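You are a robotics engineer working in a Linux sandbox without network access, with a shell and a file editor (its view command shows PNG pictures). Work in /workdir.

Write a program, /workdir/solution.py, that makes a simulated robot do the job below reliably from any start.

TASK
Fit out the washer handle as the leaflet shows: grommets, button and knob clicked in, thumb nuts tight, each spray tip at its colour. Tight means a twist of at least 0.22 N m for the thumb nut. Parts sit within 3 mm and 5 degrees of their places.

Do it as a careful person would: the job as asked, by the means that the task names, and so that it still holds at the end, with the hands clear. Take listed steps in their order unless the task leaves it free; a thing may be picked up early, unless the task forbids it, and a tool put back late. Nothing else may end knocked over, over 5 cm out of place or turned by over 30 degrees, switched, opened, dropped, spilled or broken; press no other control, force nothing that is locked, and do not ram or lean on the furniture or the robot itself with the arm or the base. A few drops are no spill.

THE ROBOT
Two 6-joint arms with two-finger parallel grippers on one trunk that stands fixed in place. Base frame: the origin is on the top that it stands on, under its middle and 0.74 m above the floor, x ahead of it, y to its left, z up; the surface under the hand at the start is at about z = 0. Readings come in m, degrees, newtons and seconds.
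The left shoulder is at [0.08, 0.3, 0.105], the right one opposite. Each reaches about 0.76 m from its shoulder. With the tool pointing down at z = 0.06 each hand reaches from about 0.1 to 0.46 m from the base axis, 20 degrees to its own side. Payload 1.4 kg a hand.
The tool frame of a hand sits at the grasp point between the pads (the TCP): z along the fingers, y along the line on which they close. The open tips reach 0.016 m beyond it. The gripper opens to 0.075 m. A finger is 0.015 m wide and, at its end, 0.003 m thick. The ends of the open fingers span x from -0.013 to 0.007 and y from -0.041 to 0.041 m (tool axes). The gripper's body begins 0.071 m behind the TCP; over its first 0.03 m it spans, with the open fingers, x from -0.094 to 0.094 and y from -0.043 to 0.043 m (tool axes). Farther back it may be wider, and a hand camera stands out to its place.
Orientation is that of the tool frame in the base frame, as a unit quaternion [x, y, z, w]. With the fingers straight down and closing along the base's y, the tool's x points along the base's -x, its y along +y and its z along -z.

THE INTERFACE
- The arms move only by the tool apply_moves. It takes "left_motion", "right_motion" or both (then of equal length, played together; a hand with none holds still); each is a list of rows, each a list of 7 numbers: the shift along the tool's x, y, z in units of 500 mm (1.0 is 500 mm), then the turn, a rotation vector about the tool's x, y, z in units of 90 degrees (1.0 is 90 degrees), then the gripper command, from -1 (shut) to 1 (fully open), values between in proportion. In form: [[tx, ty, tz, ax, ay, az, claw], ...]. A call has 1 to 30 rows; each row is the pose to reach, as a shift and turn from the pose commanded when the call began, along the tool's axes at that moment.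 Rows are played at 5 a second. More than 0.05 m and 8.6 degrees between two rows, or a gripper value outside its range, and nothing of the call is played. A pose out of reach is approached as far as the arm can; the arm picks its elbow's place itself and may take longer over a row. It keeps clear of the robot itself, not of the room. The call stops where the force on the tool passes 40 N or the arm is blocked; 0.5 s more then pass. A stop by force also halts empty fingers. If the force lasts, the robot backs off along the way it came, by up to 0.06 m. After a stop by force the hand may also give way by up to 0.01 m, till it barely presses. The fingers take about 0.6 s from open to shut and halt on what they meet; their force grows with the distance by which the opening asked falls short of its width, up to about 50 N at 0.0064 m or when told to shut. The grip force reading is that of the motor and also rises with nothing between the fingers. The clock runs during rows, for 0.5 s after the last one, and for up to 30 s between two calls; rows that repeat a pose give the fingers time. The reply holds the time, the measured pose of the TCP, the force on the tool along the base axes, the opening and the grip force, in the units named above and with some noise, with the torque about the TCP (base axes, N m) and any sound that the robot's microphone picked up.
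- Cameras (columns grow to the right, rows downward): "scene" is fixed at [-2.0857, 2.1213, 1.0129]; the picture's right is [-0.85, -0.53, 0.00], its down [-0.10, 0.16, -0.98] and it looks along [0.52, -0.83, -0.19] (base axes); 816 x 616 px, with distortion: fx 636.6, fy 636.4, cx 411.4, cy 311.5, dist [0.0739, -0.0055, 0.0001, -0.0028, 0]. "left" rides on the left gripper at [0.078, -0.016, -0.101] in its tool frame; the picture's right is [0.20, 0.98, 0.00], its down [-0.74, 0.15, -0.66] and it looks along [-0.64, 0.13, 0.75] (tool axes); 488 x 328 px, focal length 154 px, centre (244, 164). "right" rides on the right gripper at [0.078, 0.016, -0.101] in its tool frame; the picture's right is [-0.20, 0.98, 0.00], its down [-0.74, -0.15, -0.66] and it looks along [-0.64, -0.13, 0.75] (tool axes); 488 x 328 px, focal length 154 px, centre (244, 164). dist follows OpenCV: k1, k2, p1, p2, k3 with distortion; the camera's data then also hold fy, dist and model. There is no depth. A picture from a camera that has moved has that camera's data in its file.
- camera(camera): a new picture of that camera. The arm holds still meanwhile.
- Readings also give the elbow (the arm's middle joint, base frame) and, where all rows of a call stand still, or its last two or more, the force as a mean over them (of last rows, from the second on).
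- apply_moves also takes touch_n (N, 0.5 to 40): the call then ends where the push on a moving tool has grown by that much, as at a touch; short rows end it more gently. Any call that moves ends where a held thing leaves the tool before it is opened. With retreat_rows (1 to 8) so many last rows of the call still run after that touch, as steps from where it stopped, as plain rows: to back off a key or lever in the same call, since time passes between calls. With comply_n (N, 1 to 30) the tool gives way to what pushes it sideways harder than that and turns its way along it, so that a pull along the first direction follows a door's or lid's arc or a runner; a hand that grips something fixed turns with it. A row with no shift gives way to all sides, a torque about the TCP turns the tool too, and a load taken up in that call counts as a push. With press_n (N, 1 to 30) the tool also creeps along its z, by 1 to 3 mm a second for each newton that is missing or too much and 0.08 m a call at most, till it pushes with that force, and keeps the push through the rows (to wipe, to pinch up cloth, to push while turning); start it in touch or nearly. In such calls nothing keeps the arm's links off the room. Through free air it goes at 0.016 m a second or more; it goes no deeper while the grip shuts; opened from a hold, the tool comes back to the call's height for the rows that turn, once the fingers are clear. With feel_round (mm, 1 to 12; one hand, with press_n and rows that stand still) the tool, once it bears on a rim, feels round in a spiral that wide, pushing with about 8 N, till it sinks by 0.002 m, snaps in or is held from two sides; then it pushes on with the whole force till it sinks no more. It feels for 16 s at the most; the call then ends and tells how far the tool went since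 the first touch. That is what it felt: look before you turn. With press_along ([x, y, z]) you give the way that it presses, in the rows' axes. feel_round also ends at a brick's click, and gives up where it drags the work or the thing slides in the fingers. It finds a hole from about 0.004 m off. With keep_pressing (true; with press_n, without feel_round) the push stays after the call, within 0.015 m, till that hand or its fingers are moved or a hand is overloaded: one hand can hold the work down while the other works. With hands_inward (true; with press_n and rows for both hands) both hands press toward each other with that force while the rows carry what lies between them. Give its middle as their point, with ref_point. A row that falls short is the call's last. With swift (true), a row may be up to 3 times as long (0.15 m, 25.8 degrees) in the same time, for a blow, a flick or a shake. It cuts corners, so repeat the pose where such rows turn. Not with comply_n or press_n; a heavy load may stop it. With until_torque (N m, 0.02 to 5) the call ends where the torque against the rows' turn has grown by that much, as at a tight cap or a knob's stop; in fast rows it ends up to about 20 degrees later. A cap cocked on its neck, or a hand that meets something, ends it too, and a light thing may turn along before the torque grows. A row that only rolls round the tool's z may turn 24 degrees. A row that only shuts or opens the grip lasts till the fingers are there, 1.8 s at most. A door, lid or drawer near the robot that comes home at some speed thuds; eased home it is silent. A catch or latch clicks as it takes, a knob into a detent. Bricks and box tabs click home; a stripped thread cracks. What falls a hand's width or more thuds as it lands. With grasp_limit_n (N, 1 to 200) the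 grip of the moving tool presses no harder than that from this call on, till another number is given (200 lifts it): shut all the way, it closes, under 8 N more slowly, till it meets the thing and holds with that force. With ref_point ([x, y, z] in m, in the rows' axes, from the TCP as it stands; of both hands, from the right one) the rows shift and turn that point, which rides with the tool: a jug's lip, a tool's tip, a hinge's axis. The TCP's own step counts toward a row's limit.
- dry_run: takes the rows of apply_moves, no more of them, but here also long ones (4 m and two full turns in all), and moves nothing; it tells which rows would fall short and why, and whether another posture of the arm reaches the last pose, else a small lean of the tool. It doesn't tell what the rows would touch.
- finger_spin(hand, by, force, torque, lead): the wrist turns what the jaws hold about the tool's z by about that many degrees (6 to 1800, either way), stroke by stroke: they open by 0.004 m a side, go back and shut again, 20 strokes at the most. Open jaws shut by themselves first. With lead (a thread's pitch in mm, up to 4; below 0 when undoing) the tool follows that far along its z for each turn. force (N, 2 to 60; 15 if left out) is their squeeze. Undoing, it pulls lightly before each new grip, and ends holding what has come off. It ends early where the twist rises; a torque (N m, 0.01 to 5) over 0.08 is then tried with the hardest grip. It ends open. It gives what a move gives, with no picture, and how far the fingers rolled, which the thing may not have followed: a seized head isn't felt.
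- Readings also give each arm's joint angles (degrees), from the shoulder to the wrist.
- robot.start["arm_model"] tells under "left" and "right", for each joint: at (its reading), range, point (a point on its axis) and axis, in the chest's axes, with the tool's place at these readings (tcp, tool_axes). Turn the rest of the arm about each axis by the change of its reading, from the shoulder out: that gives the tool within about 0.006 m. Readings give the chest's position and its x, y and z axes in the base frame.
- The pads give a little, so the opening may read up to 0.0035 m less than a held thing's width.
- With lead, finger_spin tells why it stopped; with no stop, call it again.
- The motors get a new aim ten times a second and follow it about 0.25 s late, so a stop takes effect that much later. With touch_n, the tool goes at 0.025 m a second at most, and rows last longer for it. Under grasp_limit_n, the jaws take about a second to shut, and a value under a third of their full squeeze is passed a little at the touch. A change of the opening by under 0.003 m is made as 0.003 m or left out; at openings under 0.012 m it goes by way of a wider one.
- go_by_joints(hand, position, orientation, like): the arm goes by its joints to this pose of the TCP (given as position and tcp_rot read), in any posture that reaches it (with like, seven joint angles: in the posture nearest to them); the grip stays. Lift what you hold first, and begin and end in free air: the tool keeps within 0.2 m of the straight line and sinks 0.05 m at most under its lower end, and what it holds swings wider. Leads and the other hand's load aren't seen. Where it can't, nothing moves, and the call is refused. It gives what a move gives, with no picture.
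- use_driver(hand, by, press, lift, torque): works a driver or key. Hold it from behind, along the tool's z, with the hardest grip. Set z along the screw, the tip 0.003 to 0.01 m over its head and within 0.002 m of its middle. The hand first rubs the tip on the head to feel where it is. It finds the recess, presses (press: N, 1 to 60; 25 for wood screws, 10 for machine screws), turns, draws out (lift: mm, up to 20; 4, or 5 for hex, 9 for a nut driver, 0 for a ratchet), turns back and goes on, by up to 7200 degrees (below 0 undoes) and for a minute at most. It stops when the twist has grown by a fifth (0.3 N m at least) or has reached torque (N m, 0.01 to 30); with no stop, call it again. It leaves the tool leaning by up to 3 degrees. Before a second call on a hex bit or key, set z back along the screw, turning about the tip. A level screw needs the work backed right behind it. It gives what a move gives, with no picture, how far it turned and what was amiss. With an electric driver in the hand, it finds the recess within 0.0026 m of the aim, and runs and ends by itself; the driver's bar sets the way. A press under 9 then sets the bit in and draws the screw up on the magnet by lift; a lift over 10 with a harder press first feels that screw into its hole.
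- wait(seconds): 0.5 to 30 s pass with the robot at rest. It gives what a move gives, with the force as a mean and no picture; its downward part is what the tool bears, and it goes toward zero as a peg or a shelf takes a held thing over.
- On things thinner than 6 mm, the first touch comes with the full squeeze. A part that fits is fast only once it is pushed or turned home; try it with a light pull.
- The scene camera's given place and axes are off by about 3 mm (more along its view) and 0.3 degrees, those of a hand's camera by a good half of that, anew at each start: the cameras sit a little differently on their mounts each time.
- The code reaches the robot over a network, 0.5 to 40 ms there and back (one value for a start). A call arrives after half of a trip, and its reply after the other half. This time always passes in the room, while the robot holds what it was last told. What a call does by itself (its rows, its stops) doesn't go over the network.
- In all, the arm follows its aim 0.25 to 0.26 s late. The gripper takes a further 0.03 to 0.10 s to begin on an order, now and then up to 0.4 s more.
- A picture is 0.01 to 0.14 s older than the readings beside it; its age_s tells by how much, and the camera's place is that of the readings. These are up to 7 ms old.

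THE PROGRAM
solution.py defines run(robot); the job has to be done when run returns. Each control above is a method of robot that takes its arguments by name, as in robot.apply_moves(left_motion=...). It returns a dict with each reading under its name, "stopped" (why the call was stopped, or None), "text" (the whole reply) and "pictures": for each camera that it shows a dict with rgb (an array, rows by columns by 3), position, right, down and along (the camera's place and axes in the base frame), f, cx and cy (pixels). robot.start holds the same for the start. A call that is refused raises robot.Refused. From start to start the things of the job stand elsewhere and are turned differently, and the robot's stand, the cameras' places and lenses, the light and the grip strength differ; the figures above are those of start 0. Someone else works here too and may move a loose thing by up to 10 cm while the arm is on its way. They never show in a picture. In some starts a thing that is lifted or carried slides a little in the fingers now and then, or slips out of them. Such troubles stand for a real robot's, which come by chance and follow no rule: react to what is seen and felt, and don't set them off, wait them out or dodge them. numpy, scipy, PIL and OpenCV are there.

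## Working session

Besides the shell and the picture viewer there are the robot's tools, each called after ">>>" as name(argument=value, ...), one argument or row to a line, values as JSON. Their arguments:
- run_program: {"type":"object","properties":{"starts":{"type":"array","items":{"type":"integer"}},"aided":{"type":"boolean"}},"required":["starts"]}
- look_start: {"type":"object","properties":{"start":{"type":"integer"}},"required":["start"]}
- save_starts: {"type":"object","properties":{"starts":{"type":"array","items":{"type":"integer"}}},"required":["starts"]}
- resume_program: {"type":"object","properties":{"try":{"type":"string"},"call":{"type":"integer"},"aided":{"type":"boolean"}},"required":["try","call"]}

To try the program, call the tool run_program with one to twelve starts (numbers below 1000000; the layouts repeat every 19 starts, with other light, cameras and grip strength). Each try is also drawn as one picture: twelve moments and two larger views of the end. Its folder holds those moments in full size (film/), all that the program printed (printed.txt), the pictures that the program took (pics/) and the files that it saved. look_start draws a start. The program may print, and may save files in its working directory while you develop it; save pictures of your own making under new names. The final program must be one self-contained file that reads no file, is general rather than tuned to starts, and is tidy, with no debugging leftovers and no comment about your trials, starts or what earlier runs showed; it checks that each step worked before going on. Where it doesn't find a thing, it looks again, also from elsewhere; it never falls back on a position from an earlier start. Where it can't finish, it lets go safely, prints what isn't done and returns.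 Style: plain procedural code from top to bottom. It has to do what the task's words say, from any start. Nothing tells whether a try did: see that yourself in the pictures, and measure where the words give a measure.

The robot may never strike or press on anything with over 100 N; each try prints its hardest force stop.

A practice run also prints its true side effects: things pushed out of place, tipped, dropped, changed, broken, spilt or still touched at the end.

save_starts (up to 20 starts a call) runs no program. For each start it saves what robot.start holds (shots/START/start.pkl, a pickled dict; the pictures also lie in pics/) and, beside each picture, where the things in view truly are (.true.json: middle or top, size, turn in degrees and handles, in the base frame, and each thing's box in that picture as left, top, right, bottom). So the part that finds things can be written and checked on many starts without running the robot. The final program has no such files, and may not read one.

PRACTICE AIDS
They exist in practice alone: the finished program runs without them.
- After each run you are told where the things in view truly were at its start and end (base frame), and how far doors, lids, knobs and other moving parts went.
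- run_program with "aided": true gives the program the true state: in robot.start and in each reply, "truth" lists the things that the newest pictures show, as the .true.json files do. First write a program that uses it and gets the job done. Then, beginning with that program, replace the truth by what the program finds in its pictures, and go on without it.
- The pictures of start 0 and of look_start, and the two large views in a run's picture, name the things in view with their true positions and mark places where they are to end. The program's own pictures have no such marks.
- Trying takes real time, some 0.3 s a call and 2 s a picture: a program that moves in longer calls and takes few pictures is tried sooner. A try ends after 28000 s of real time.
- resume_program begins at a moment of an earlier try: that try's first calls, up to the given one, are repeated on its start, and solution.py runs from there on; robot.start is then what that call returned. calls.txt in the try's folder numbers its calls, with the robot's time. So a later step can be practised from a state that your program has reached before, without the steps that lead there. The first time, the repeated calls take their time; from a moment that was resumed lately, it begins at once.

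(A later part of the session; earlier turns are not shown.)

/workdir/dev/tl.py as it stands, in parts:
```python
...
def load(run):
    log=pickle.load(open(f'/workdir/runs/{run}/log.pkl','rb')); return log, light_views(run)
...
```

```bash
cd /workdir; sed -n 28,38p runs/025_start54/notes.txt | cut -c1-400; cat dev/show.py | head -40; python - <<'E'
import json,glob,os,re
fs=sorted(glob.glob('runs/028_start92/pics/*.json'))
calls={int(l.split()[0]):l.split()[1] for l in open('runs/028_start92/calls.txt')}
for f in fs:
    n=int(os.path.basename(f).split('_')[0])
    d=json.load(open(f))
    if n<80 or 540<n<760: print(os.path.basename(f)[:-5],calls.get(n),d['position'],d['along'])
E
```

```text
#409 v93 seen1 0.75 [0.2 0.3 -0.1] t1
#409 v93 == gun holder True 541
#439 v99 pick thumb nut left 1.6 lean8 0.83 [0.4 -0.8 0.1] e [0.4 0.7 -0.3] w32.6 grip 0.74 [0.1 0.2 0.0] hand 0.66 hand 0.75 enter [2.6 -0.8 1.0] t0.5 hand 0.75 hand 0.83 enter [-2.2 0.3 -5.8] t3.3 4:1.5
#542 v105 seen1 0.61 [0.0 0.0 4.9] t0 strokes left 2.4 -320 120 0.01 -0.00 -0.07 0.01 wide -0.04 -0.06 -0.04 0.02 wide -0.03 -0.01 0.04 0.06 wide 0.03 -0.06 -0.02 0.01 wide -0.04 0.04 0.50 free -0.02
#549 v108 realign 3 [0.6 -1.2] -0.04
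#549 v108 == thumb nut True 793
#572 v112 pick thumb nut left 0.9 lean8 0.90 [-0.3 -0.0 0.1] e [0.4 -0.0 0.8] w32.6 grip 0.78 [-0.0 0.5 0.1] hand 0.74 wide hand 0.75 enter [1.9 -0.8 -8.6] t1.8 4:-2.2
#672 v118 seen1 0.82 [0.1 0.1 5.8] t0 strokes left 2.4 0 120 -0.04 -0.03 -0.03 -0.03 0.01 -0.02 0.06 0.03 0.03 -0.02 0.01 0.03 -0.04 0.00 -0.02 -0.05 0.02 0.10 0.52 free 0.01
#680 v121 realign 3 [0.6 -0.6] 0.25
#680 v121 == thumb nut True 1046
#709 v126 pick red spray tip right 7.1 lean40 0.83 [-0.5 -0.6 0.1] e [-0.2 -0.1 -0.8] w18.9 wide grip 0.59 [0.5 -0.2 0.0] wide hand 0.65 hand 0.58 enter [1.5 0.5 -2.3] t0.9 wide hand 0.46 [-0.1 0.0 -3.3] 0 SLIP urged [0.3 -0.6 -19.8] 4:-4.2 8:-3.3
from harness import *; library(globals())
KINDS={k.name:k for k in TIPS+[CLEANER,GROMMET,NUT,BUTTON,KNOB,HOOK,HOLDER]}
def tiles(run,lo,hi,tags=None,n=170):
    ims=[];L=[]
    for v in light_views(run)[lo:hi+1]:
        for tag,name,T in getattr(v,'fits',[]):
            if tags and tag not in tags and name not in tags: continue
            loaded(v); k=KINDS[name]; c=apply(T,k.middle)
            p,d=project(v,c); r=max(int((k.radius*1.25+0.012)*v.f/d),12); x,y=np.rint(p).astype(int); s=n/(2*r)
            M=np.array([[-s,0,n/2+s*x],[0,-s,n/2+s*y]],float); im=cv2.warpAffine(v.image,M,(n,n),flags=cv2.INTER_CUBIC); im=(255*(np.clip(im[...,::-1],0,255)/255)**0.65).astype('u1').copy()
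            e,_=outline(v,k,T,FIXTURE); P=project(v,apply(T,e[::2,:3]))[0]@M[:,:2].T+M[:,2]; dots(im,(P-0.5).round().astype(int)); ims.append(im); L.append(f'{run.split("start")[1]}:{v.k} {tag}'); v.image=None
    return ims,L
if __name__=='__main__':
    ims=[];L=[]
    for a in sys.argv[1:]:
        run,r,*tags=a.split(':'); a,b=tiles(run,*map(int,r.split('-')),tags); ims+=a; L+=b
    mont(ims[:54],'/tmp/m.png',9,labels=L)
000_left None [0.3205, 0.2791, 0.2076] [0.6334, 0.1279, -0.7632]
000_right None [0.3222, -0.2789, 0.225] [0.6281, -0.1298, -0.7672]
000_scene None [-0.0894, 0.0214, 0.6367] [0.5714, 0.173, -0.8023]
007_left 12.4 [0.1945, 0.158, 0.2462] [0.6907, -0.0695, -0.7197]
011_left 19.7 [0.1371, 0.1956, 0.188] [0.3905, -0.9092, -0.1443]
014_left 27.1 [0.3614, 0.0932, 0.248] [-0.4234, -0.4823, -0.7669]
018_left 38.9 [0.1499, 0.0969, 0.2494] [0.7852, 0.3644, -0.5007]
020_left 41.6 [0.1108, 0.2997, 0.2274] [0.9081, -0.3295, -0.2583]
026_right 55.1 [0.2262, -0.1765, 0.2581] [-0.5215, 0.4631, -0.7167]
030_right 62.2 [0.3439, -0.0972, 0.222] [-0.2612, 0.8906, -0.3722]
032_right 69.6 [0.2397, -0.0138, 0.202] [0.5296, 0.7525, -0.3915]
035_right 71.7 [0.4178, -0.0122, 0.2609] [-0.4641, 0.647, -0.605]
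039_right 80.7 [0.2092, 0.0508, 0.2361] [0.7972, -0.239, -0.5545]
043_left 88.5 [0.198, 0.2763, 0.1658] [0.2545, 0.9284, -0.2708]
045_left 89.2 [0.2902, 0.2075, 0.1823] [0.3333, 0.9242, -0.1865]
048_left 96.7 [0.2511, 0.4729, 0.2018] [0.3001, 0.773, -0.5591]
052_left 106.7 [0.1795, 0.5109, 0.2229] [0.5706, -0.5602, -0.6005]
054_left 112.4 [0.1359, 0.3605, 0.2392] [0.5265, -0.1522, -0.8364]
058_left 119.9 [0.2772, 0.2426, 0.2222] [0.0097, 0.8282, -0.5604]
060_left 127.2 [0.3062, 0.5247, 0.2315] [0.2358, 0.721, -0.6516]
064_left 133.5 [0.2728, -0.1051, 0.1941] [-0.3487, -0.8736, -0.3395]
071_right 171.1 [0.2673, -0.345, 0.2419] [-0.034, 0.6506, -0.7586]
075_right 179.0 [0.3533, -0.1735, 0.2493] [0.0444, -0.4762, -0.8782]
079_right 181.8 [0.3267, -0.4682, 0.2255] [0.0921, 0.7321, -0.675]
549_left 716.4 [0.1743, 0.2142, 0.1873] [0.6657, 0.133, -0.7343]
556_left 722.6 [0.1758, 0.216, 0.2279] [0.6713, 0.1217, -0.7312]
559_left 724.7 [0.272, 0.2505, 0.1917] [-0.0902, -0.8256, -0.5571]
562_left 729.0 [0.1716, 0.27, 0.1656] [0.8593, 0.3607, -0.3627]
564_left 731.7 [0.2016, 0.2422, 0.1722] [0.4172, 0.6739, -0.6098]
568_left 742.0 [0.2716, 0.2895, 0.1702] [0.1672, -0.8993, -0.4041]
571_left 751.0 [0.1668, 0.1112, 0.2414] [0.6916, 0.6237, -0.3643]
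574_left 756.9 [0.2165, 0.5133, 0.1669] [0.5009, -0.2548, -0.8272]
576_left 762.2 [0.0759, 0.1535, 0.2581] [0.7438, -0.2367, -0.6251]
578_left 767.1 [0.1816, 0.1651, 0.2253] [0.4515, -0.2271, -0.8629]
580_left 771.3 [0.2022, 0.0524, 0.2539] [0.7744, 0.0248, -0.6321]
583_left 777.1 [0.1889, 0.4168, 0.1587] [0.7799, 0.1755, -0.6007]
588_left 791.5 [0.1919, 0.4178, 0.1185] [0.7761, 0.1818, -0.6038]
592_left 801.8 [0.1754, 0.0049, 0.1839] [0.5191, -0.6347, -0.5724]
599_left 817.4 [0.1779, 0.0018, 0.1701] [0.5208, -0.6111, -0.5961]
606_left 833.5 [0.1801, 0.0052, 0.2085] [0.5198, -0.6242, -0.5832]
609_left 842.7 [0.1397, -0.0823, 0.1964] [0.8217, 0.1046, -0.5603]
627_left 883.4 [0.2774, 0.0328, 0.1608] [-0.2636, -0.828, -0.4948]
645_left 910.9 [0.2766, 0.0329, 0.1592] [-0.2616, -0.8271, -0.4975]
663_left 934.3 [0.2775, 0.0327, 0.1565] [-0.2657, -0.8285, -0.4928]
686_left 971.5 [0.2766, 0.0336, 0.1554] [-0.2636, -0.8288, -0.4935]
717_left 1004.3 [0.2372, 0.0829, 0.2072] [0.3819, -0.461, -0.801]
719_left 1005.5 [0.2287, 0.0471, 0.2051] [0.8671, -0.1429, -0.4772]
721_left 1007.9 [0.1823, 0.1023, 0.1451] [0.6334, -0.7682, -0.0932]
724_right 1010.9 [0.2495, -0.3951, 0.1144] [0.4961, 0.8511, -0.1714]
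728_right 1022.4 [0.2505, -0.395, 0.0732] [0.4963, 0.8535, -0.1584]
732_right 1029.1 [0.2846, 0.0916, 0.1288] [0.6172, 0.7786, -0.1126]
742_right 1050.7 [0.2932, 0.0906, 0.1151] [0.616, 0.7774, -0.1271]
744_right 1052.7 [0.2931, 0.0899, 0.1018] [0.613, 0.7756, -0.1509]
752_right 1071.7 [0.2943, 0.0911, 0.1411] [0.6163, 0.7781, -0.1218]
754_right 1078.0 [0.2854, -0.2544, 0.1375] [0.9551, -0.0016, -0.2964]
757_right 1082.5 [0.2835, -0.2521, 0.0989] [0.9565, 0.0138, -0.2912]
```

```bash
cd /workdir; cat > dev/rp.py <<'E'
import sys,glob,cv2,numpy as np
# rp.py RUN n,n,...: raw pictures of an unaided try, turned upright
run=sys.argv[1]; ims=[]
for n in sys.argv[2].split(','):
    for f in sorted(glob.glob(f'/workdir/runs/{run}/pics/{int(n):03d}_*.png')):
        im=cv2.imread(f)
        if 'scene' in f: im=cv2.resize(im,(488,328))
        else: im=im[::-1,::-1].copy()
        im=(255*(im/255)**0.7).astype('u1')
        cv2.putText(im,f.split('/')[-1][:-4],(4,16),0,0.55,(0,255,255),1); ims.append(im)
c=3
while len(ims)%c: ims.append(np.zeros_like(ims[0]))
cv2.imwrite('/tmp/m.png',np.vstack([np.hstack(ims[i:i+c]) for i in range(0,len(ims),c)]))
E
python dev/rp.py 028_start92 20,43,52,54,58,556,559,562,564,568,571,574
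python - <<'E'
import cv2,numpy as np,glob
fs=sorted(glob.glob('/workdir/runs/028_start92/film/*.png'))
print(cv2.imread(fs[0]).shape)
E
```

```text
(400, 640, 3)
```

View /tmp/m.png

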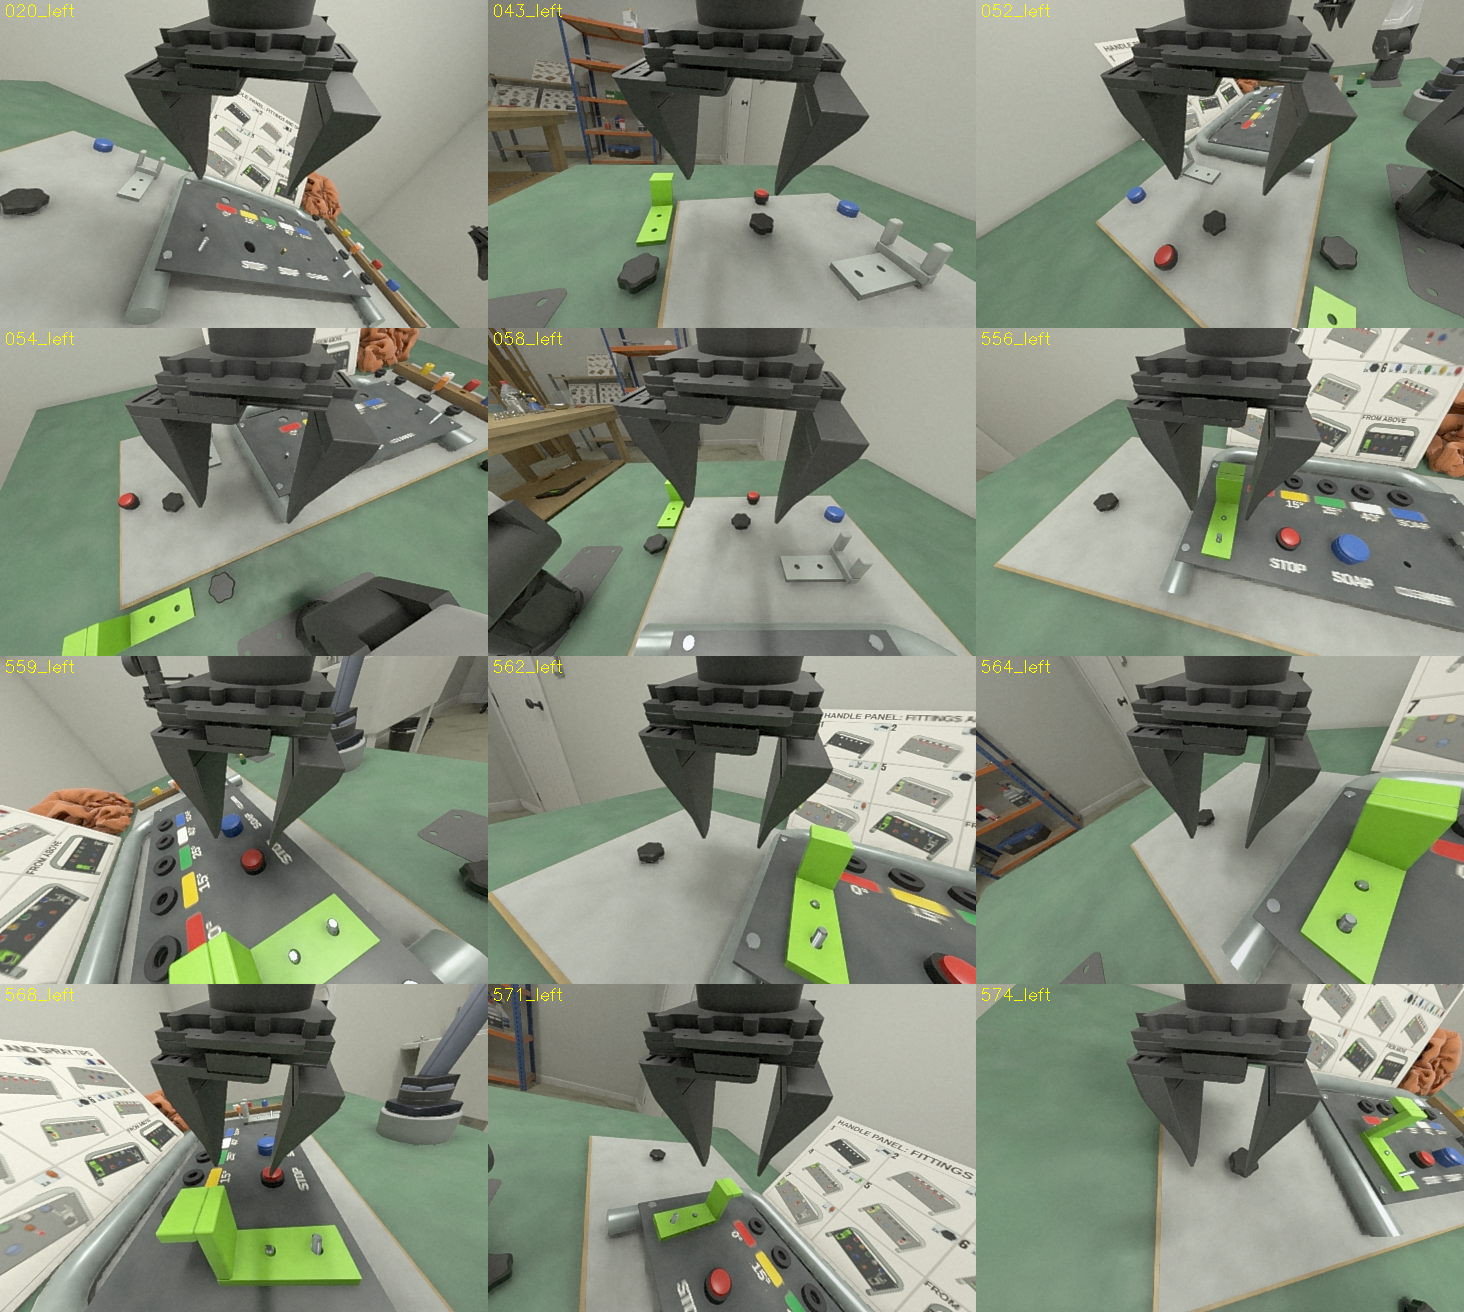

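```bash
cd /workdir; python - <<'E'
import json,glob,os,re,numpy as np
fs=sorted(glob.glob('runs/028_start92/pics/*.json'))
calls={int(l.split()[0]):l.split()[1] for l in open('runs/028_start92/calls.txt')}
for f in fs:
    n=int(os.path.basename(f).split('_')[0])
    d=json.load(open(f))
    def px(p):
        v=np.array(p)-d['position']; z=v@d['along']
        if z<0.02: return None
        u=d['cx']+d['f']*(v@d['right'])/z; w=d['cy']+d['f']*(v@d['down'])/z
        return (int(488-u),int(328-w)) if 0<u<488 and 0<w<328 else None
    a,b=px([0.155,0.35,0.01]),px([0.114,0.261,0.01])
    if (a or b) or 330<n<560: print(os.path.basename(f)[:-5],calls.get(n),d['position'],a,b)
E
```

```text
014_left 27.1 [0.3614, 0.0932, 0.248] None (472, 240)
018_left 38.9 [0.1499, 0.0969, 0.2494] (54, 117) None
026_right 55.1 [0.2262, -0.1765, 0.2581] (366, 154) (338, 152)
030_right 62.2 [0.3439, -0.0972, 0.222] (227, 160) (201, 156)
032_right 69.6 [0.2397, -0.0138, 0.202] (115, 236) (81, 289)
035_right 71.7 [0.4178, -0.0122, 0.2609] (251, 143) (222, 140)
052_left 106.7 [0.1795, 0.5109, 0.2229] (367, 210) (406, 171)
054_left 112.4 [0.1359, 0.3605, 0.2392] (255, 245) (333, 250)
058_left 119.9 [0.2772, 0.2426, 0.2222] (145, 244) None
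071_right 171.1 [0.2673, -0.345, 0.2419] (234, 69) (219, 76)
079_right 181.8 [0.3267, -0.4682, 0.2255] (179, 90) (166, 97)
086_right 189.8 [0.054, -0.447, 0.2212] (50, 82) (39, 92)
1002_left 1470.3 [0.1916, 0.1903, 0.1641] None (468, 241)
1005_left 1474.6 [-0.0461, 0.1434, 0.2198] (104, 162) (142, 192)
1007_left 1480.4 [-0.1415, 0.1942, 0.2523] (7, 213) (91, 200)
1009_left 1483.7 [0.2013, 0.102, 0.2411] (107, 149) (81, 205)
1016_left 1494.6 [-0.1193, 0.3201, 0.2072] (419, 223) None
1019_left 1498.0 [0.2076, 0.1631, 0.2353] (181, 137) (148, 186)
1021_left 1500.7 [0.2591, 0.3275, 0.2519] (179, 217) (98, 225)
1023_left 1503.2 [0.2074, 0.0853, 0.2842] (134, 162) (122, 208)
1025_left None [0.0162, 0.2055, 0.2227] None (124, 326)
1028_left None [0.0155, 0.2007, 0.2917] (29, 139) (106, 178)
1042_left None [0.2583, 0.1135, 0.2283] (174, 154) (131, 190)
1045_left None [-0.0875, 0.5098, 0.1819] (379, 149) (438, 197)
1048_left None [0.0042, 0.0998, 0.2517] (33, 94) (80, 142)
1050_left None [0.1673, 0.3121, 0.2464] None (321, 290)
1052_left None [0.1078, 0.0951, 0.2461] (25, 170) (30, 234)
1054_left None [0.1662, 0.2072, 0.2461] (195, 153) (159, 207)
1057_left None [-0.0694, 0.2762, 0.2754] (18, 149) (108, 176)
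1059_left None [0.1546, 0.3705, 0.2245] (292, 287) (399, 297)
1061_left None [0.0471, 0.2009, 0.2404] (158, 167) (186, 216)
1063_left None [0.002, 0.1736, 0.282] (89, 123) (128, 168)
1066_left None [-0.0388, 0.281, 0.2332] (5, 283) (120, 221)
1069_left None [0.2172, 0.1588, 0.3088] (154, 165) (128, 214)
1071_left None [0.0521, 0.1632, 0.2623] (120, 143) (159, 183)
1075_left None [-0.0651, 0.2058, 0.2041] (90, 181) (153, 196)
339_right 436.2 [0.0573, -0.1543, 0.1547] (23, 139) (19, 160)
343_right 443.6 [0.0571, -0.1554, 0.1149] (2, 120) None
345_right 446.4 [0.0578, -0.1562, 0.1513] (21, 139) (17, 160)
347_right 448.9 [0.3003, -0.0669, 0.1698] None None
357_right 463.2 [0.3014, -0.0641, 0.1591] None None
365_right 470.0 [0.3025, -0.0627, 0.1962] None None
367_right 471.9 [0.2906, -0.0647, 0.1678] None None
384_left 492.8 [0.2263, 0.4807, 0.1037] None None
386_left 494.6 [0.3249, 0.4873, 0.1409] None None
388_left 497.3 [0.2614, 0.439, 0.1752] None None
394_left 503.1 [0.2622, 0.4414, 0.1348] None None
397_left 506.3 [0.1912, 0.1845, 0.1761] None None
402_left 514.1 [0.197, 0.1813, 0.1625] None None
410_left 527.0 [0.1967, 0.1845, 0.2025] None None
412_left 528.0 [0.1903, 0.1727, 0.1885] None None
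421_left 536.3 [0.4401, 0.5144, 0.1235] None None
423_left 538.3 [0.4235, 0.3855, 0.1127] None None
426_left 541.1 [0.3803, 0.4199, 0.17] None None
441_left 562.1 [0.3833, 0.4683, 0.103] None None
443_left 564.0 [0.4414, 0.3965, 0.131] None None
446_left 566.9 [0.3974, 0.3954, 0.1678] None None
449_left 570.2 [0.4001, 0.3974, 0.1276] None None
453_left 573.5 [0.1985, 0.1304, 0.1803] None None
463_left 587.0 [0.2024, 0.1271, 0.167] None None
474_left 596.0 [0.1534, 0.4481, 0.1753] None None
478_left 599.5 [0.1553, 0.4493, 0.1409] None None
483_left 603.9 [0.2261, 0.2138, 0.2144] None None
489_left 614.0 [0.2337, 0.2126, 0.1977] None None
493_left 617.7 [0.2289, 0.2142, 0.1861] None None
497_left 623.8 [0.2286, 0.2142, 0.2257] None None
500_left 626.7 [0.3196, 0.3369, 0.1761] None None
504_left 630.3 [0.3217, 0.3352, 0.1366] None None
508_left 634.1 [0.2066, -0.0801, 0.2098] None None
518_left 653.2 [0.2112, -0.0857, 0.1937] None None
522_left 660.5 [0.2134, -0.0823, 0.1829] None None
526_left 672.2 [0.2141, -0.0816, 0.2212] None None
531_left 680.2 [0.0661, 0.4267, 0.1617] (288, 184) (378, 189)
536_left 700.8 [0.0691, 0.4259, 0.1236] (295, 161) (405, 166)
540_left 705.4 [0.169, 0.2149, 0.1932] (66, 293) None
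549_left 716.4 [0.1743, 0.2142, 0.1873] (79, 284) None
556_left 722.6 [0.1758, 0.216, 0.2279] (104, 293) None
559_left 724.7 [0.272, 0.2505, 0.1917] None None
564_left 731.7 [0.2016, 0.2422, 0.1722] (175, 276) None
571_left 751.0 [0.1668, 0.1112, 0.2414] (78, 193) None
574_left 756.9 [0.2165, 0.5133, 0.1669] (389, 310) None
576_left 762.2 [0.0759, 0.1535, 0.2581] (8, 269) (82, 310)
724_right 1010.9 [0.2495, -0.3951, 0.1144] (128, 179) (110, 187)
728_right 1022.4 [0.2505, -0.395, 0.0732] (126, 172) (106, 178)
786_right 1145.2 [0.1444, -0.2718, 0.1577] (249, 43) (233, 47)
798_right 1168.6 [0.1144, -0.0181, 0.0801] (235, 162) (219, 174)
804_right 1175.1 [0.1444, 0.0239, 0.1169] (300, 164) (274, 179)
935_right 1320.2 [0.2965, -0.2939, 0.1794] (92, 109) (70, 124)
942_right 1343.0 [0.2988, -0.2931, 0.1375] (84, 95) (57, 107)
946_right 1351.3 [0.2061, -0.0376, 0.1807] (94, 151) (68, 186)
950_right 1359.3 [0.2076, -0.0366, 0.1737] (85, 141) (56, 177)
952_right 1368.2 [0.207, -0.0363, 0.1729] (86, 141) (57, 176)
954_right 1372.9 [0.2071, -0.0362, 0.1755] (87, 143) (58, 179)
963_right 1392.6 [0.2065, -0.0374, 0.1732] (87, 142) (58, 177)
965_right 1397.1 [0.2056, -0.0369, 0.1729] (88, 141) (60, 176)
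967_right 1400.1 [0.2059, -0.0377, 0.1767] (89, 145) (61, 180)
972_right 1406.4 [0.2079, -0.0347, 0.1654] (82, 136) (52, 172)
979_right 1417.0 [0.2106, -0.0376, 0.1945] (94, 153) (69, 189)
988_right 1442.0 [0.2812, -0.0347, 0.2461] (293, 106) (262, 103)
999_left 1464.2 [0.0016, 0.2112, 0.1114] (43, 233) (146, 239)
```

```bash
cd /workdir; python dev/rp.py 028_start92 531,536,540,576,1005,1021,1050,1059,1066
```

```text
(no output)
```

View /tmp/m.png

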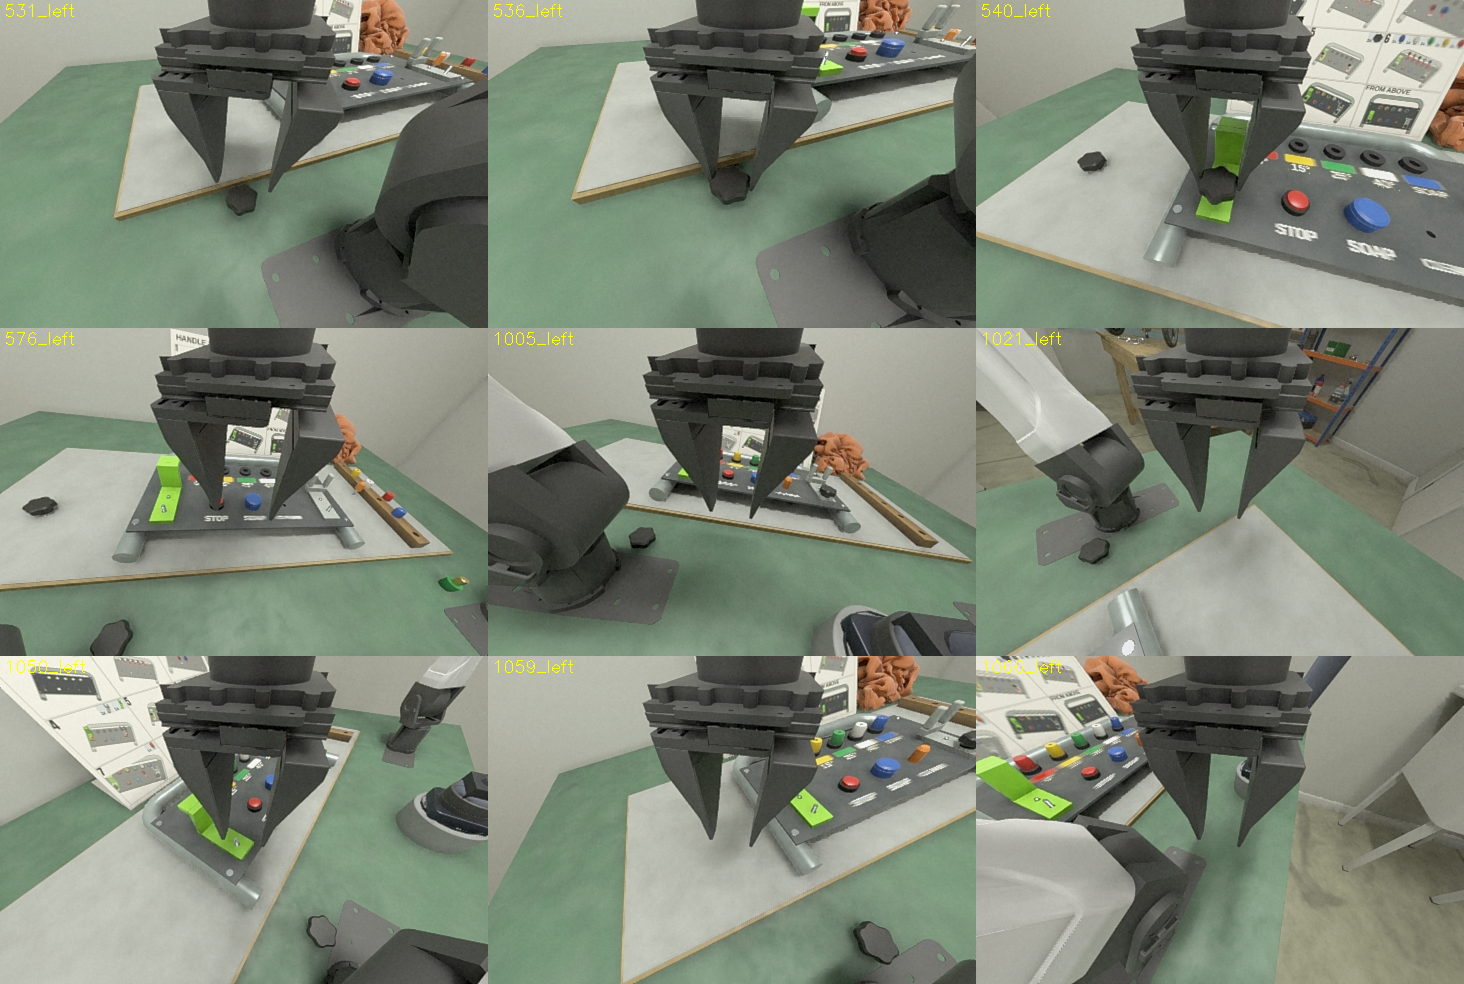

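```bash
cd /workdir; cat src/p5_find.py
```

```text
# ---------------------------------------------------------------- telling paints apart

# For each coloured paint: its hue and that hue's leeway in degrees, and the least saturation.
HUES = {RED: (27, 13, 0.55), YELLOW: (77, 14, 0.75), GREEN: (164, 17, 0.5), BLUE: (-106, 22, 0.35),
        ORANGE: (50, 10, 0.82), LIME: (122, 20, 0.5), BRASS: (82, 35, 0.25)}
# How much it tells against an edge that the same paint lies on its other side too.
DISTINCT = np.array([0.9, 0.9, 0.9, 0.0, 0.9, 0.7, 0.9, 0.5, 0.0, 0.5, 0.0, 0.0, 0.0], np.float32)
MAT_SPOTS = np.array([(x, y, BOARD_Z) for x in np.arange(-0.13, 0.17, 0.02) for y in np.arange(-0.42, 0.42, 0.02)
                      if abs(y) > 0.22])


def ramp(x, low, high):
    return np.clip((x - low) / (high - low), 0, 1)


def balance_colours(views):
    """Learn each camera's white from the grey mat."""
    for arm in job.arms:
        greys = []
        for view in [view for view in views if view.arm is arm]:
            pixels, depth = project(view, MAT_SPOTS)
            seen = in_sight(view, pixels, depth) & ~hidden(MAT_SPOTS, view.pose[:3, 3], FIXTURE)
            if seen.sum() > 30:
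                greys.append(np.median(sample(view.image, pixels[seen][None])[0], 0))
        arm.white = np.float32(np.median(greys, 0) if greys else [145] * 3)


def paint_maps(view):
    """One map for each paint of how like it each pixel is, stacked one under the other."""
    if view.maps is None:
        r, g, b = cv2.split(view.image / view.arm.white + np.float32(0.03))
        light = (r + g + b) / 3
        saturation, hue = cv2.cartToPolar((r - g) / light, ((r + g) / 2 - b) / light)
        maps, glare = np.ones((len(PAINTS), *light.shape), np.float32), 1 + 1.5 * ramp(light, 0.8, 1.4)
        for paint, (middle, leeway, least) in HUES.items():
            maps[paint] = ramp(np.abs(wrap(hue - middle * DEG)), 1.3 * leeway * DEG, 0.7 * leeway * DEG)
            maps[paint] *= ramp(saturation * glare, 0.7 * least, 1.15 * least) * ramp(light, 0.08, 0.16)
        maps[BLACK] = ramp(light, 0.68, 0.42) * ramp(saturation * light, 0.125, 0.065)
        maps[HOLE] = ramp(light, 0.8, 0.35)
        maps[WHITE] = maps[GREY] = ramp(saturation, 0.22, 0.11) * ramp(light, 0.2, 0.4)
        maps[STEEL] = ramp(saturation, 0.9, 0.5)
        view.maps = (maps * 255).astype(np.uint8).reshape(-1, light.shape[1])
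    return view.maps


def edge_merit(view, left, right, paints):
    """From 0 to 1, how much the pixels either side of edges (rows) look like the edges' paints."""
    maps = paint_maps(view)
    inside, outside = sample(view.image, left) / view.arm.white, sample(view.image, right) / view.arm.white
    level = (inside + outside) @ np.full(3, 1 / 6, np.float32) + 0.15
    darker = (outside - inside) @ np.full(3, 0.577, np.float32)
    contrast = np.where(paints[:, :1] == HOLE, darker, np.where(paints[:, 1:] == HOLE, -darker, norm(inside - outside)))
    merit = ramp(contrast / level, 0.04, 0.22)
    for here, there, paint, beside in ((left, right, *paints.T), (right, left, *paints.T[::-1])):
        offset = np.c_[0 * paint, paint * len(view.image)][:, None].astype(np.float32)
        merit = merit * sample(maps, here + offset) / 255
        merit = merit * (1 - (DISTINCT[paint] * (beside == OTHER))[:, None] * sample(maps, there + offset) / 255)
    return merit


# ---------------------------------------------------------------- fitting a part's pose


def drawn(view, edges, pose):
    """The pixels, normals and depths of a part's edges."""
    pixels, depth = project(view, apply(pose, edges[:, :3]))
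    along = unit(project(view, apply(pose, edges[:, :3] + 1e-4 * edges[:, 3:6]))[0] - pixels)
    return pixels, along[:, ::-1] * [1, -1], depth


def trace(view, kind, pose, covers, reach):
    """Search across a part's edges, as far as the reach in metres."""
    edges, paints = outline(view, kind, pose, covers)
    pixels, normals, depth = drawn(view, edges, pose)
    keep = in_sight(view, pixels, depth)
    if keep.sum() < 6:
        return None
    edges, paints, pixels, normals = edges[keep], paints[keep], pixels[keep], normals[keep]
    scale = view.f / np.median(depth[keep])
    reach = np.ceil(np.clip(reach * scale, 1.5, 9))
    offsets = np.arange(-reach - 1, reach + 1.01, 0.5)
    grid = pixels[:, None] + offsets[:, None] * normals[:, None]
    profile = sample(view.image, grid, cv2.INTER_CUBIC)
    slope, grid, offsets = norm(profile[:, 2:] - profile[:, :-2]), grid[:, 2:-2], offsets[2:-2]
    apart = np.clip(0.0014 * scale, 1.1, 2.0) * normals[:, None]
    merit = edge_merit(view, grid + apart, grid - apart, paints)
    left, mid, right = slope[:, :-2], slope[:, 1:-1], slope[:, 2:]
    score = (mid >= left) & (mid >= right)
    score = score * np.sqrt(mid) * merit * np.exp(-(offsets / reach) ** 2 * 0.8)
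    best = (np.arange(len(edges)), score.argmax(1))
    offset = offsets[best[1]] + 0.25 * (left - right)[best] / np.minimum((left - 2 * mid + right)[best], -1e-6)
    return Record(points=edges[:, :3], pixels=pixels + normals * offset[:, None], normals=normals, reach=reach,
                  scale=scale, merit=merit[best] * (score[best] > 0), paints=paints,
                  worth=np.where(paints[:, 0] == paints[:, 1], 0.4, 1.0) * np.where((paints == HOLE).any(1), 1.5, 1.0))


def fit_part(views, kind, pose, spread, covers=FIXTURE, reaches=(0.004, 0.0025, 0.0015, 0.001)):
    """Fit a pose, known within the spread, to pictures. Gives it with its share of matching edges.

    Each picture may be a little out of place, most of all along its line of sight.
    """
    middle, count, doubts = frame(kind.middle), 6 + 3 * len(views), [np.diag(np.square(spread))]
    start = pose = pose @ middle
    for view in views:
        sight = (pose[:3, 3] - view.pose[:3, 3]) * 0.0004 / kind.radius
        loose = 1e-5 if len(views) == 1 else 0.0006 if view.fitted else 0.0015
        doubts.append(np.outer(sight, sight) + np.eye(3) * loose ** 2)
    prior, slips = np.linalg.inv(block_diag(*doubts)), np.zeros((len(views), 3))
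    for reach in reaches:
        traces = [trace(view, kind, shifted(pose, slip) @ inverse(middle), covers, reach) for view, slip in zip(views, slips)]
        for _ in range(2):
            H, g, hits, total = prior.copy(), prior @ np.r_[step_between(pose, start), -slips.ravel()], 0.0, 0.0
            for k, (view, found) in enumerate(zip(views, traces)):
                if found:
                    points = apply(pose, found.points - kind.middle)
                    miss, gradient = edge_misses(view, points + slips[k], found.pixels, found.normals)
                    J = np.zeros((len(miss), count))
                    J[:, :3] = J[:, 6 + 3 * k:9 + 3 * k] = gradient
                    J[:, 3:6] = cross(points - pose[:3, 3], gradient)
                    weights = found.merit * found.worth / (1 + (miss / (0.33 * found.reach)) ** 2) / (0.4 * found.reach) ** 2
                    H, g = H + J.T @ (J * weights[:, None]), g + J.T @ (weights * miss)
                    close = np.exp(-(miss / (0.45 + 0.0005 * found.scale)) ** 2)
                    hits += np.sum(found.worth * ramp(found.merit, 0, 0.5) * close) * found.scale / 1000
                    total += found.worth.sum() * found.scale / 1000
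            step = np.linalg.solve(H, g)
            pose, slips = nudged(pose, step[:6]), slips + step[6:].reshape(-1, 3)
    return Record(kind=kind, pose=pose @ inverse(middle), share=hits / (total + 3), rank=hits / (total + 3), seen=total)


# ---------------------------------------------------------------- searching for parts

STANDING = np.r_[0.005, 0.005, 0.0008, 0.7 * DEG, 0.7 * DEG, 20 * DEG]
LYING = np.r_[0.005, 0.005, 0.003, 15 * DEG, 15 * DEG, 20 * DEG]


def middle_of(part):
    return apply(part.pose, part.kind.middle)


def tilt_of(pose):
    return np.arccos(np.clip(pose[2, 2], -1, 1))


def drop_height(points):
    """How far sets of points have to rise, or to sink, to rest on the bench or the fixture."""
    return (floor_under(points) - points[..., 2]).max(-1)


def postures(kind, upright):
    """Turns of a part in which it may lie about."""
    leaning = [] if kind.turns == 1 else [np.array([np.sin(a), 0, np.cos(a)]) for a in np.array([25, 48, 135]) * DEG]
    for up in [UP] if upright else kind.rests[1:] + leaning:
        count = 24 if kind.turns == 1 else 12 if abs(up[2]) < 0.99 else 36 // kind.turns // 3 * 6 if kind.turns else 1
        for k in range(count if kind.turns != 6 or abs(up[2]) < 0.99 else 2):
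            yield rot_z(2 * np.pi * k / count) @ aligning(up, UP)


def scan(views, kind, place, span, upright):
    """Try a part's outline in many poses round a place. Gives the best for each turn of it, best first."""
    pitch = 0.004 if kind.turns == 1 else 0.0025
    steps = np.arange(-np.ceil(span / pitch), np.ceil(span / pitch) + 1) * pitch
    shifts = np.array([(x, y, 0) for x in steps for y in steps if np.hypot(x, y) <= span + pitch / 2])
    rack = norm(place[:2] - rack_holes()).min() < span + 0.005 and kind in TIPS and upright
    results = []
    for axes in postures(kind, upright):
        pose = frame([*place[:2], 0], axes) @ frame(-kind.middle)
        if kind.turns == 1:
            shifts[:, 2] = floor_under(place + shifts) - apply(pose, kind.skin)[:, 2].min()
        else:
            shifts[:, 2] = drop_height(apply(pose, kind.skin[::2]) + shifts[:, None] * [1, 1, 0])
        if rack:
            shifts[norm((place + shifts)[:, None, :2] - rack_holes()).min(1) < 0.004, 2] -= 0.016
        typical, sums, counts = np.median(shifts[:, 2]) * UP, np.zeros(len(shifts)), np.full(len(shifts), 6.0)
        for view in views:
            edges, paints = outline(view, kind, shifted(pose, typical))
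            edges, paints = edges[::1 + len(edges) // 60], paints[::1 + len(edges) // 60]
            normals = drawn(view, edges, shifted(pose, typical))[1]
            pixels, depth = project(view, apply(pose, edges[:, :3])[:, None] + shifts)
            seen = in_sight(view, pixels, depth)
            apart = normals[:, None] * np.maximum(0.7 * pitch * view.f / np.maximum(depth[..., None], 0.03), 1.2)
            sums += np.sum(edge_merit(view, pixels + apart, pixels - apart, paints) * seen, 0)
            counts += seen.sum(0)
        best = np.argmax(sums / counts)
        results.append((sums[best] / counts[best], shifted(pose, shifts[best])))
    return sorted(results, key=lambda result: -result[0])


def views_of(place, radius, views, count=3):
    """The pictures that show a place best, and from different sides."""
    points, ranked = place + radius * np.vstack([np.eye(3), -np.eye(3)[:2], [0, 0, 0]]) * [1, 1, 0.5], []
    for view in views:
        pixels, depth = project(view, points)
        seen = (in_sight(view, pixels, depth) & ~hidden(points, view.pose[:3, 3], FIXTURE)).mean()
        if seen > 0.45:
            ranked.append([seen ** 2 / np.sqrt(depth[-1] * norm(place - view.pose[:3, 3])), view])
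    chosen = []
    while ranked and len(chosen) < count:
        chosen.append(ranked.pop(int(np.argmax([value for value, _ in ranked])))[1])
        for entry in ranked:
            entry[0] *= min(1, 0.5 + norm(unit(entry[1].pose[:3, 3] - place) - unit(chosen[-1].pose[:3, 3] - place)))
    return chosen


def identify(views, kinds, place, span, covers, enough=0.72):
    """The kind and pose that explain best what lies near a place."""
    fits = []
    for upright, kind in itertools.product((True, False), kinds):
        near = views_of(place, kind.radius, views)
        if not near or not upright and any(fit.share > enough for fit in fits):
            continue
        guesses = scan(near, kind, place, span + 0.015 * (kind.turns == 1), upright)[:2 if upright else 5]
        for pose in [pose for rough, pose in guesses if rough > 0.13]:
            flat = abs(pose[2, 2]) > 0.999
            fits.append(fit_part(near, kind, pose, STANDING if flat else LYING, covers))
            fits[-1].rank += 0.05 * flat + 0.02 * upright
            if flat and 0.2 < fits[-1].share < 0.85:
                fits.append(fit_part(near, kind, fits[-1].pose, LYING * [1, 1, 2, 1, 1, 1], covers,
                                     (0.006, 0.005, 0.004, 0.0025, 0.0015, 0.001)))
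    best = max(fits, key=lambda fit: fit.rank, default=None)
    if best and best.kind is KNOB:
        best.pose = knob_way_up(views_of(place, KNOB.radius, views), best.pose, covers)
    return best


def knob_way_up(views, pose, covers):
    """Only its hole tells the knob's ends apart."""
    poses, holes = [pose, pose @ frame(2 * KNOB.middle, rot_x(np.pi))], [[], []]
    for view, k in itertools.product(views, (0, 1)):
        found = trace(view, KNOB, poses[k], covers, 0.0015)
        holes[k] += list(found.merit[(found.paints == HOLE).any(1)]) if found else []
    seen = [np.sum(np.array(merits) - 0.45) for merits in holes]
    return poses[int(seen[1] > seen[0])]


def oddness(view):
    """Where grey and white pixels differ from their like nearby, as they don't on the bare mat."""
    grey = cv2.erode(np.split(paint_maps(view), len(PAINTS))[GREY], np.ones((3, 3), np.uint8)).astype(np.float32) / 255
    light = np.log(cv2.GaussianBlur((view.image / view.arm.white).mean(2), (0, 0), 0.7) + 0.1)
    weight, first, second = [cv2.GaussianBlur(grey * light ** k, (0, 0), 3) for k in range(3)]
    return ramp(np.sqrt(np.maximum(second * weight - first ** 2, 0)) / (weight + 0.15), 0.02, 0.08)


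def darkness(view):
    """Where a picture is darker than round about, as black parts are on the dark panel."""
    light = view.image.mean(2).astype(np.uint8)
    return ramp(cv2.GaussianBlur(light, (0, 0), 1.5) / (cv2.medianBlur(light, 61) + np.float32(1)), 0.92, 0.72)


def places_of(paint, views, spots, known):
    """Where the pictures agree that something of a paint lies, likeliest first."""
    votes, weights = np.zeros(len(spots)), np.full(len(spots), 0.25)
    for view in views:
        eye, (pixels, depth) = view.pose[:3, 3], project(view, spots)
        seen = np.flatnonzero(in_sight(view, pixels, depth) & (norm(spots - eye) < 0.45))
        seen = seen[~hidden(spots[seen], eye, FIXTURE + known, -0.001)]
        if len(seen):
            like = cv2.GaussianBlur(np.split(paint_maps(view), len(PAINTS))[paint], (0, 0), 2.0)
            like = sample(like, pixels[seen][:, None])[:, 0] / 255
            if paint in (WHITE, GREY):
                behind = eye + (spots[seen] - eye) * ((eye[2] - BOARD_Z) / (eye[2] - spots[seen, 2]))[:, None]
                on_mat = distance_to(BOARD, behind) < 0.007
                like = np.where(on_mat, sample(oddness(view), pixels[seen][:, None])[:, 0], like)
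            if paint == BLACK:
                behind = eye + (spots[seen] - eye) * ((eye[2] - PANEL_Z) / (eye[2] - spots[seen, 2]))[:, None]
                like *= np.where(distance_to(PANEL, behind) < 0.002, sample(darkness(view), pixels[seen][:, None])[:, 0], 1)
            weight = np.minimum(0.2 / norm(spots[seen] - eye), 1.5) ** 2
            votes[seen] += weight * like
            weights[seen] += weight
    votes, places = votes / weights, []
    while votes.max() > 0.3 and len(places) < 24:
        near = norm(spots[:, :2] - spots[votes.argmax(), :2]) < 0.014
        places.append(np.average(spots[near], 0, votes[near] ** 4))
        votes[norm(spots[:, :2] - places[-1][:2]) < 0.02] = 0
    return places


def solids_of(parts):
    return [solid for part in parts for solid in placed(part.kind.solids, part.pose)]


def others_of(part):
    return solids_of([other for other in job.parts if other.pose is not None and other is not part])


def overlaps(fit, others):
    return gap_of(apply(fit.pose, fit.kind.centre)[None], np.zeros(1), solids_of(others)) < 0.003 or any(
        norm(middle_of(fit) - middle_of(other)) < 0.012 for other in others)


def find_parts(views, regions):
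    """Search pictures for the missing parts within some regions."""
    spots = np.array([(x, y, z) for region in regions for x in np.arange(*region[:2], 0.006)
                      for y in np.arange(*region[2:], 0.006) for z in (0.009, 0.024)])
    spots[:, 2] += floor_under(spots)
    spots = spots[gap_of(spots[:, None], np.zeros(1), BACKDROP) > 0]
    wanted = [part for part in job.parts if part is not job.left.held and part is not job.right.held]
    for paint in (LIME, RED, BLUE, YELLOW, GREEN, ORANGE, BLACK, GREY, WHITE):
        kinds = [part.kind for part in wanted if part.pose is None
                 and (part.kind.paint == paint or part.kind is BUTTON and paint == RED)]
        known = [part for part in job.parts if part.pose is not None]
        covers, fits = solids_of(known), []
        for place in places_of(paint, views, spots, covers) if kinds else []:
            sure = [fit for fit in fits if fit.share > 0.66]
            if len(sure) >= len(kinds):
                break
            if gap_of(place[None], np.zeros(1), solids_of(sure)) > 0.01:
                fit = identify(views, list({kind.name: kind for kind in kinds}.values()), place, 0.009, FIXTURE + covers)
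                fits += [fit] if fit and fit.share > 0.4 and not overlaps(fit, known + sure) else []
        for fit in sorted(fits, key=lambda fit: -fit.rank):
            part = next((part for part in wanted if part.kind is fit.kind and part.pose is None), None)
            if part and not overlaps(fit, known):
                part.pose, part.last = fit.pose, None
                part.sure = fit.share > 0.62 and tilt_of(fit.pose) < 3 * DEG and fit.kind is not KNOB
                known.append(part)
```

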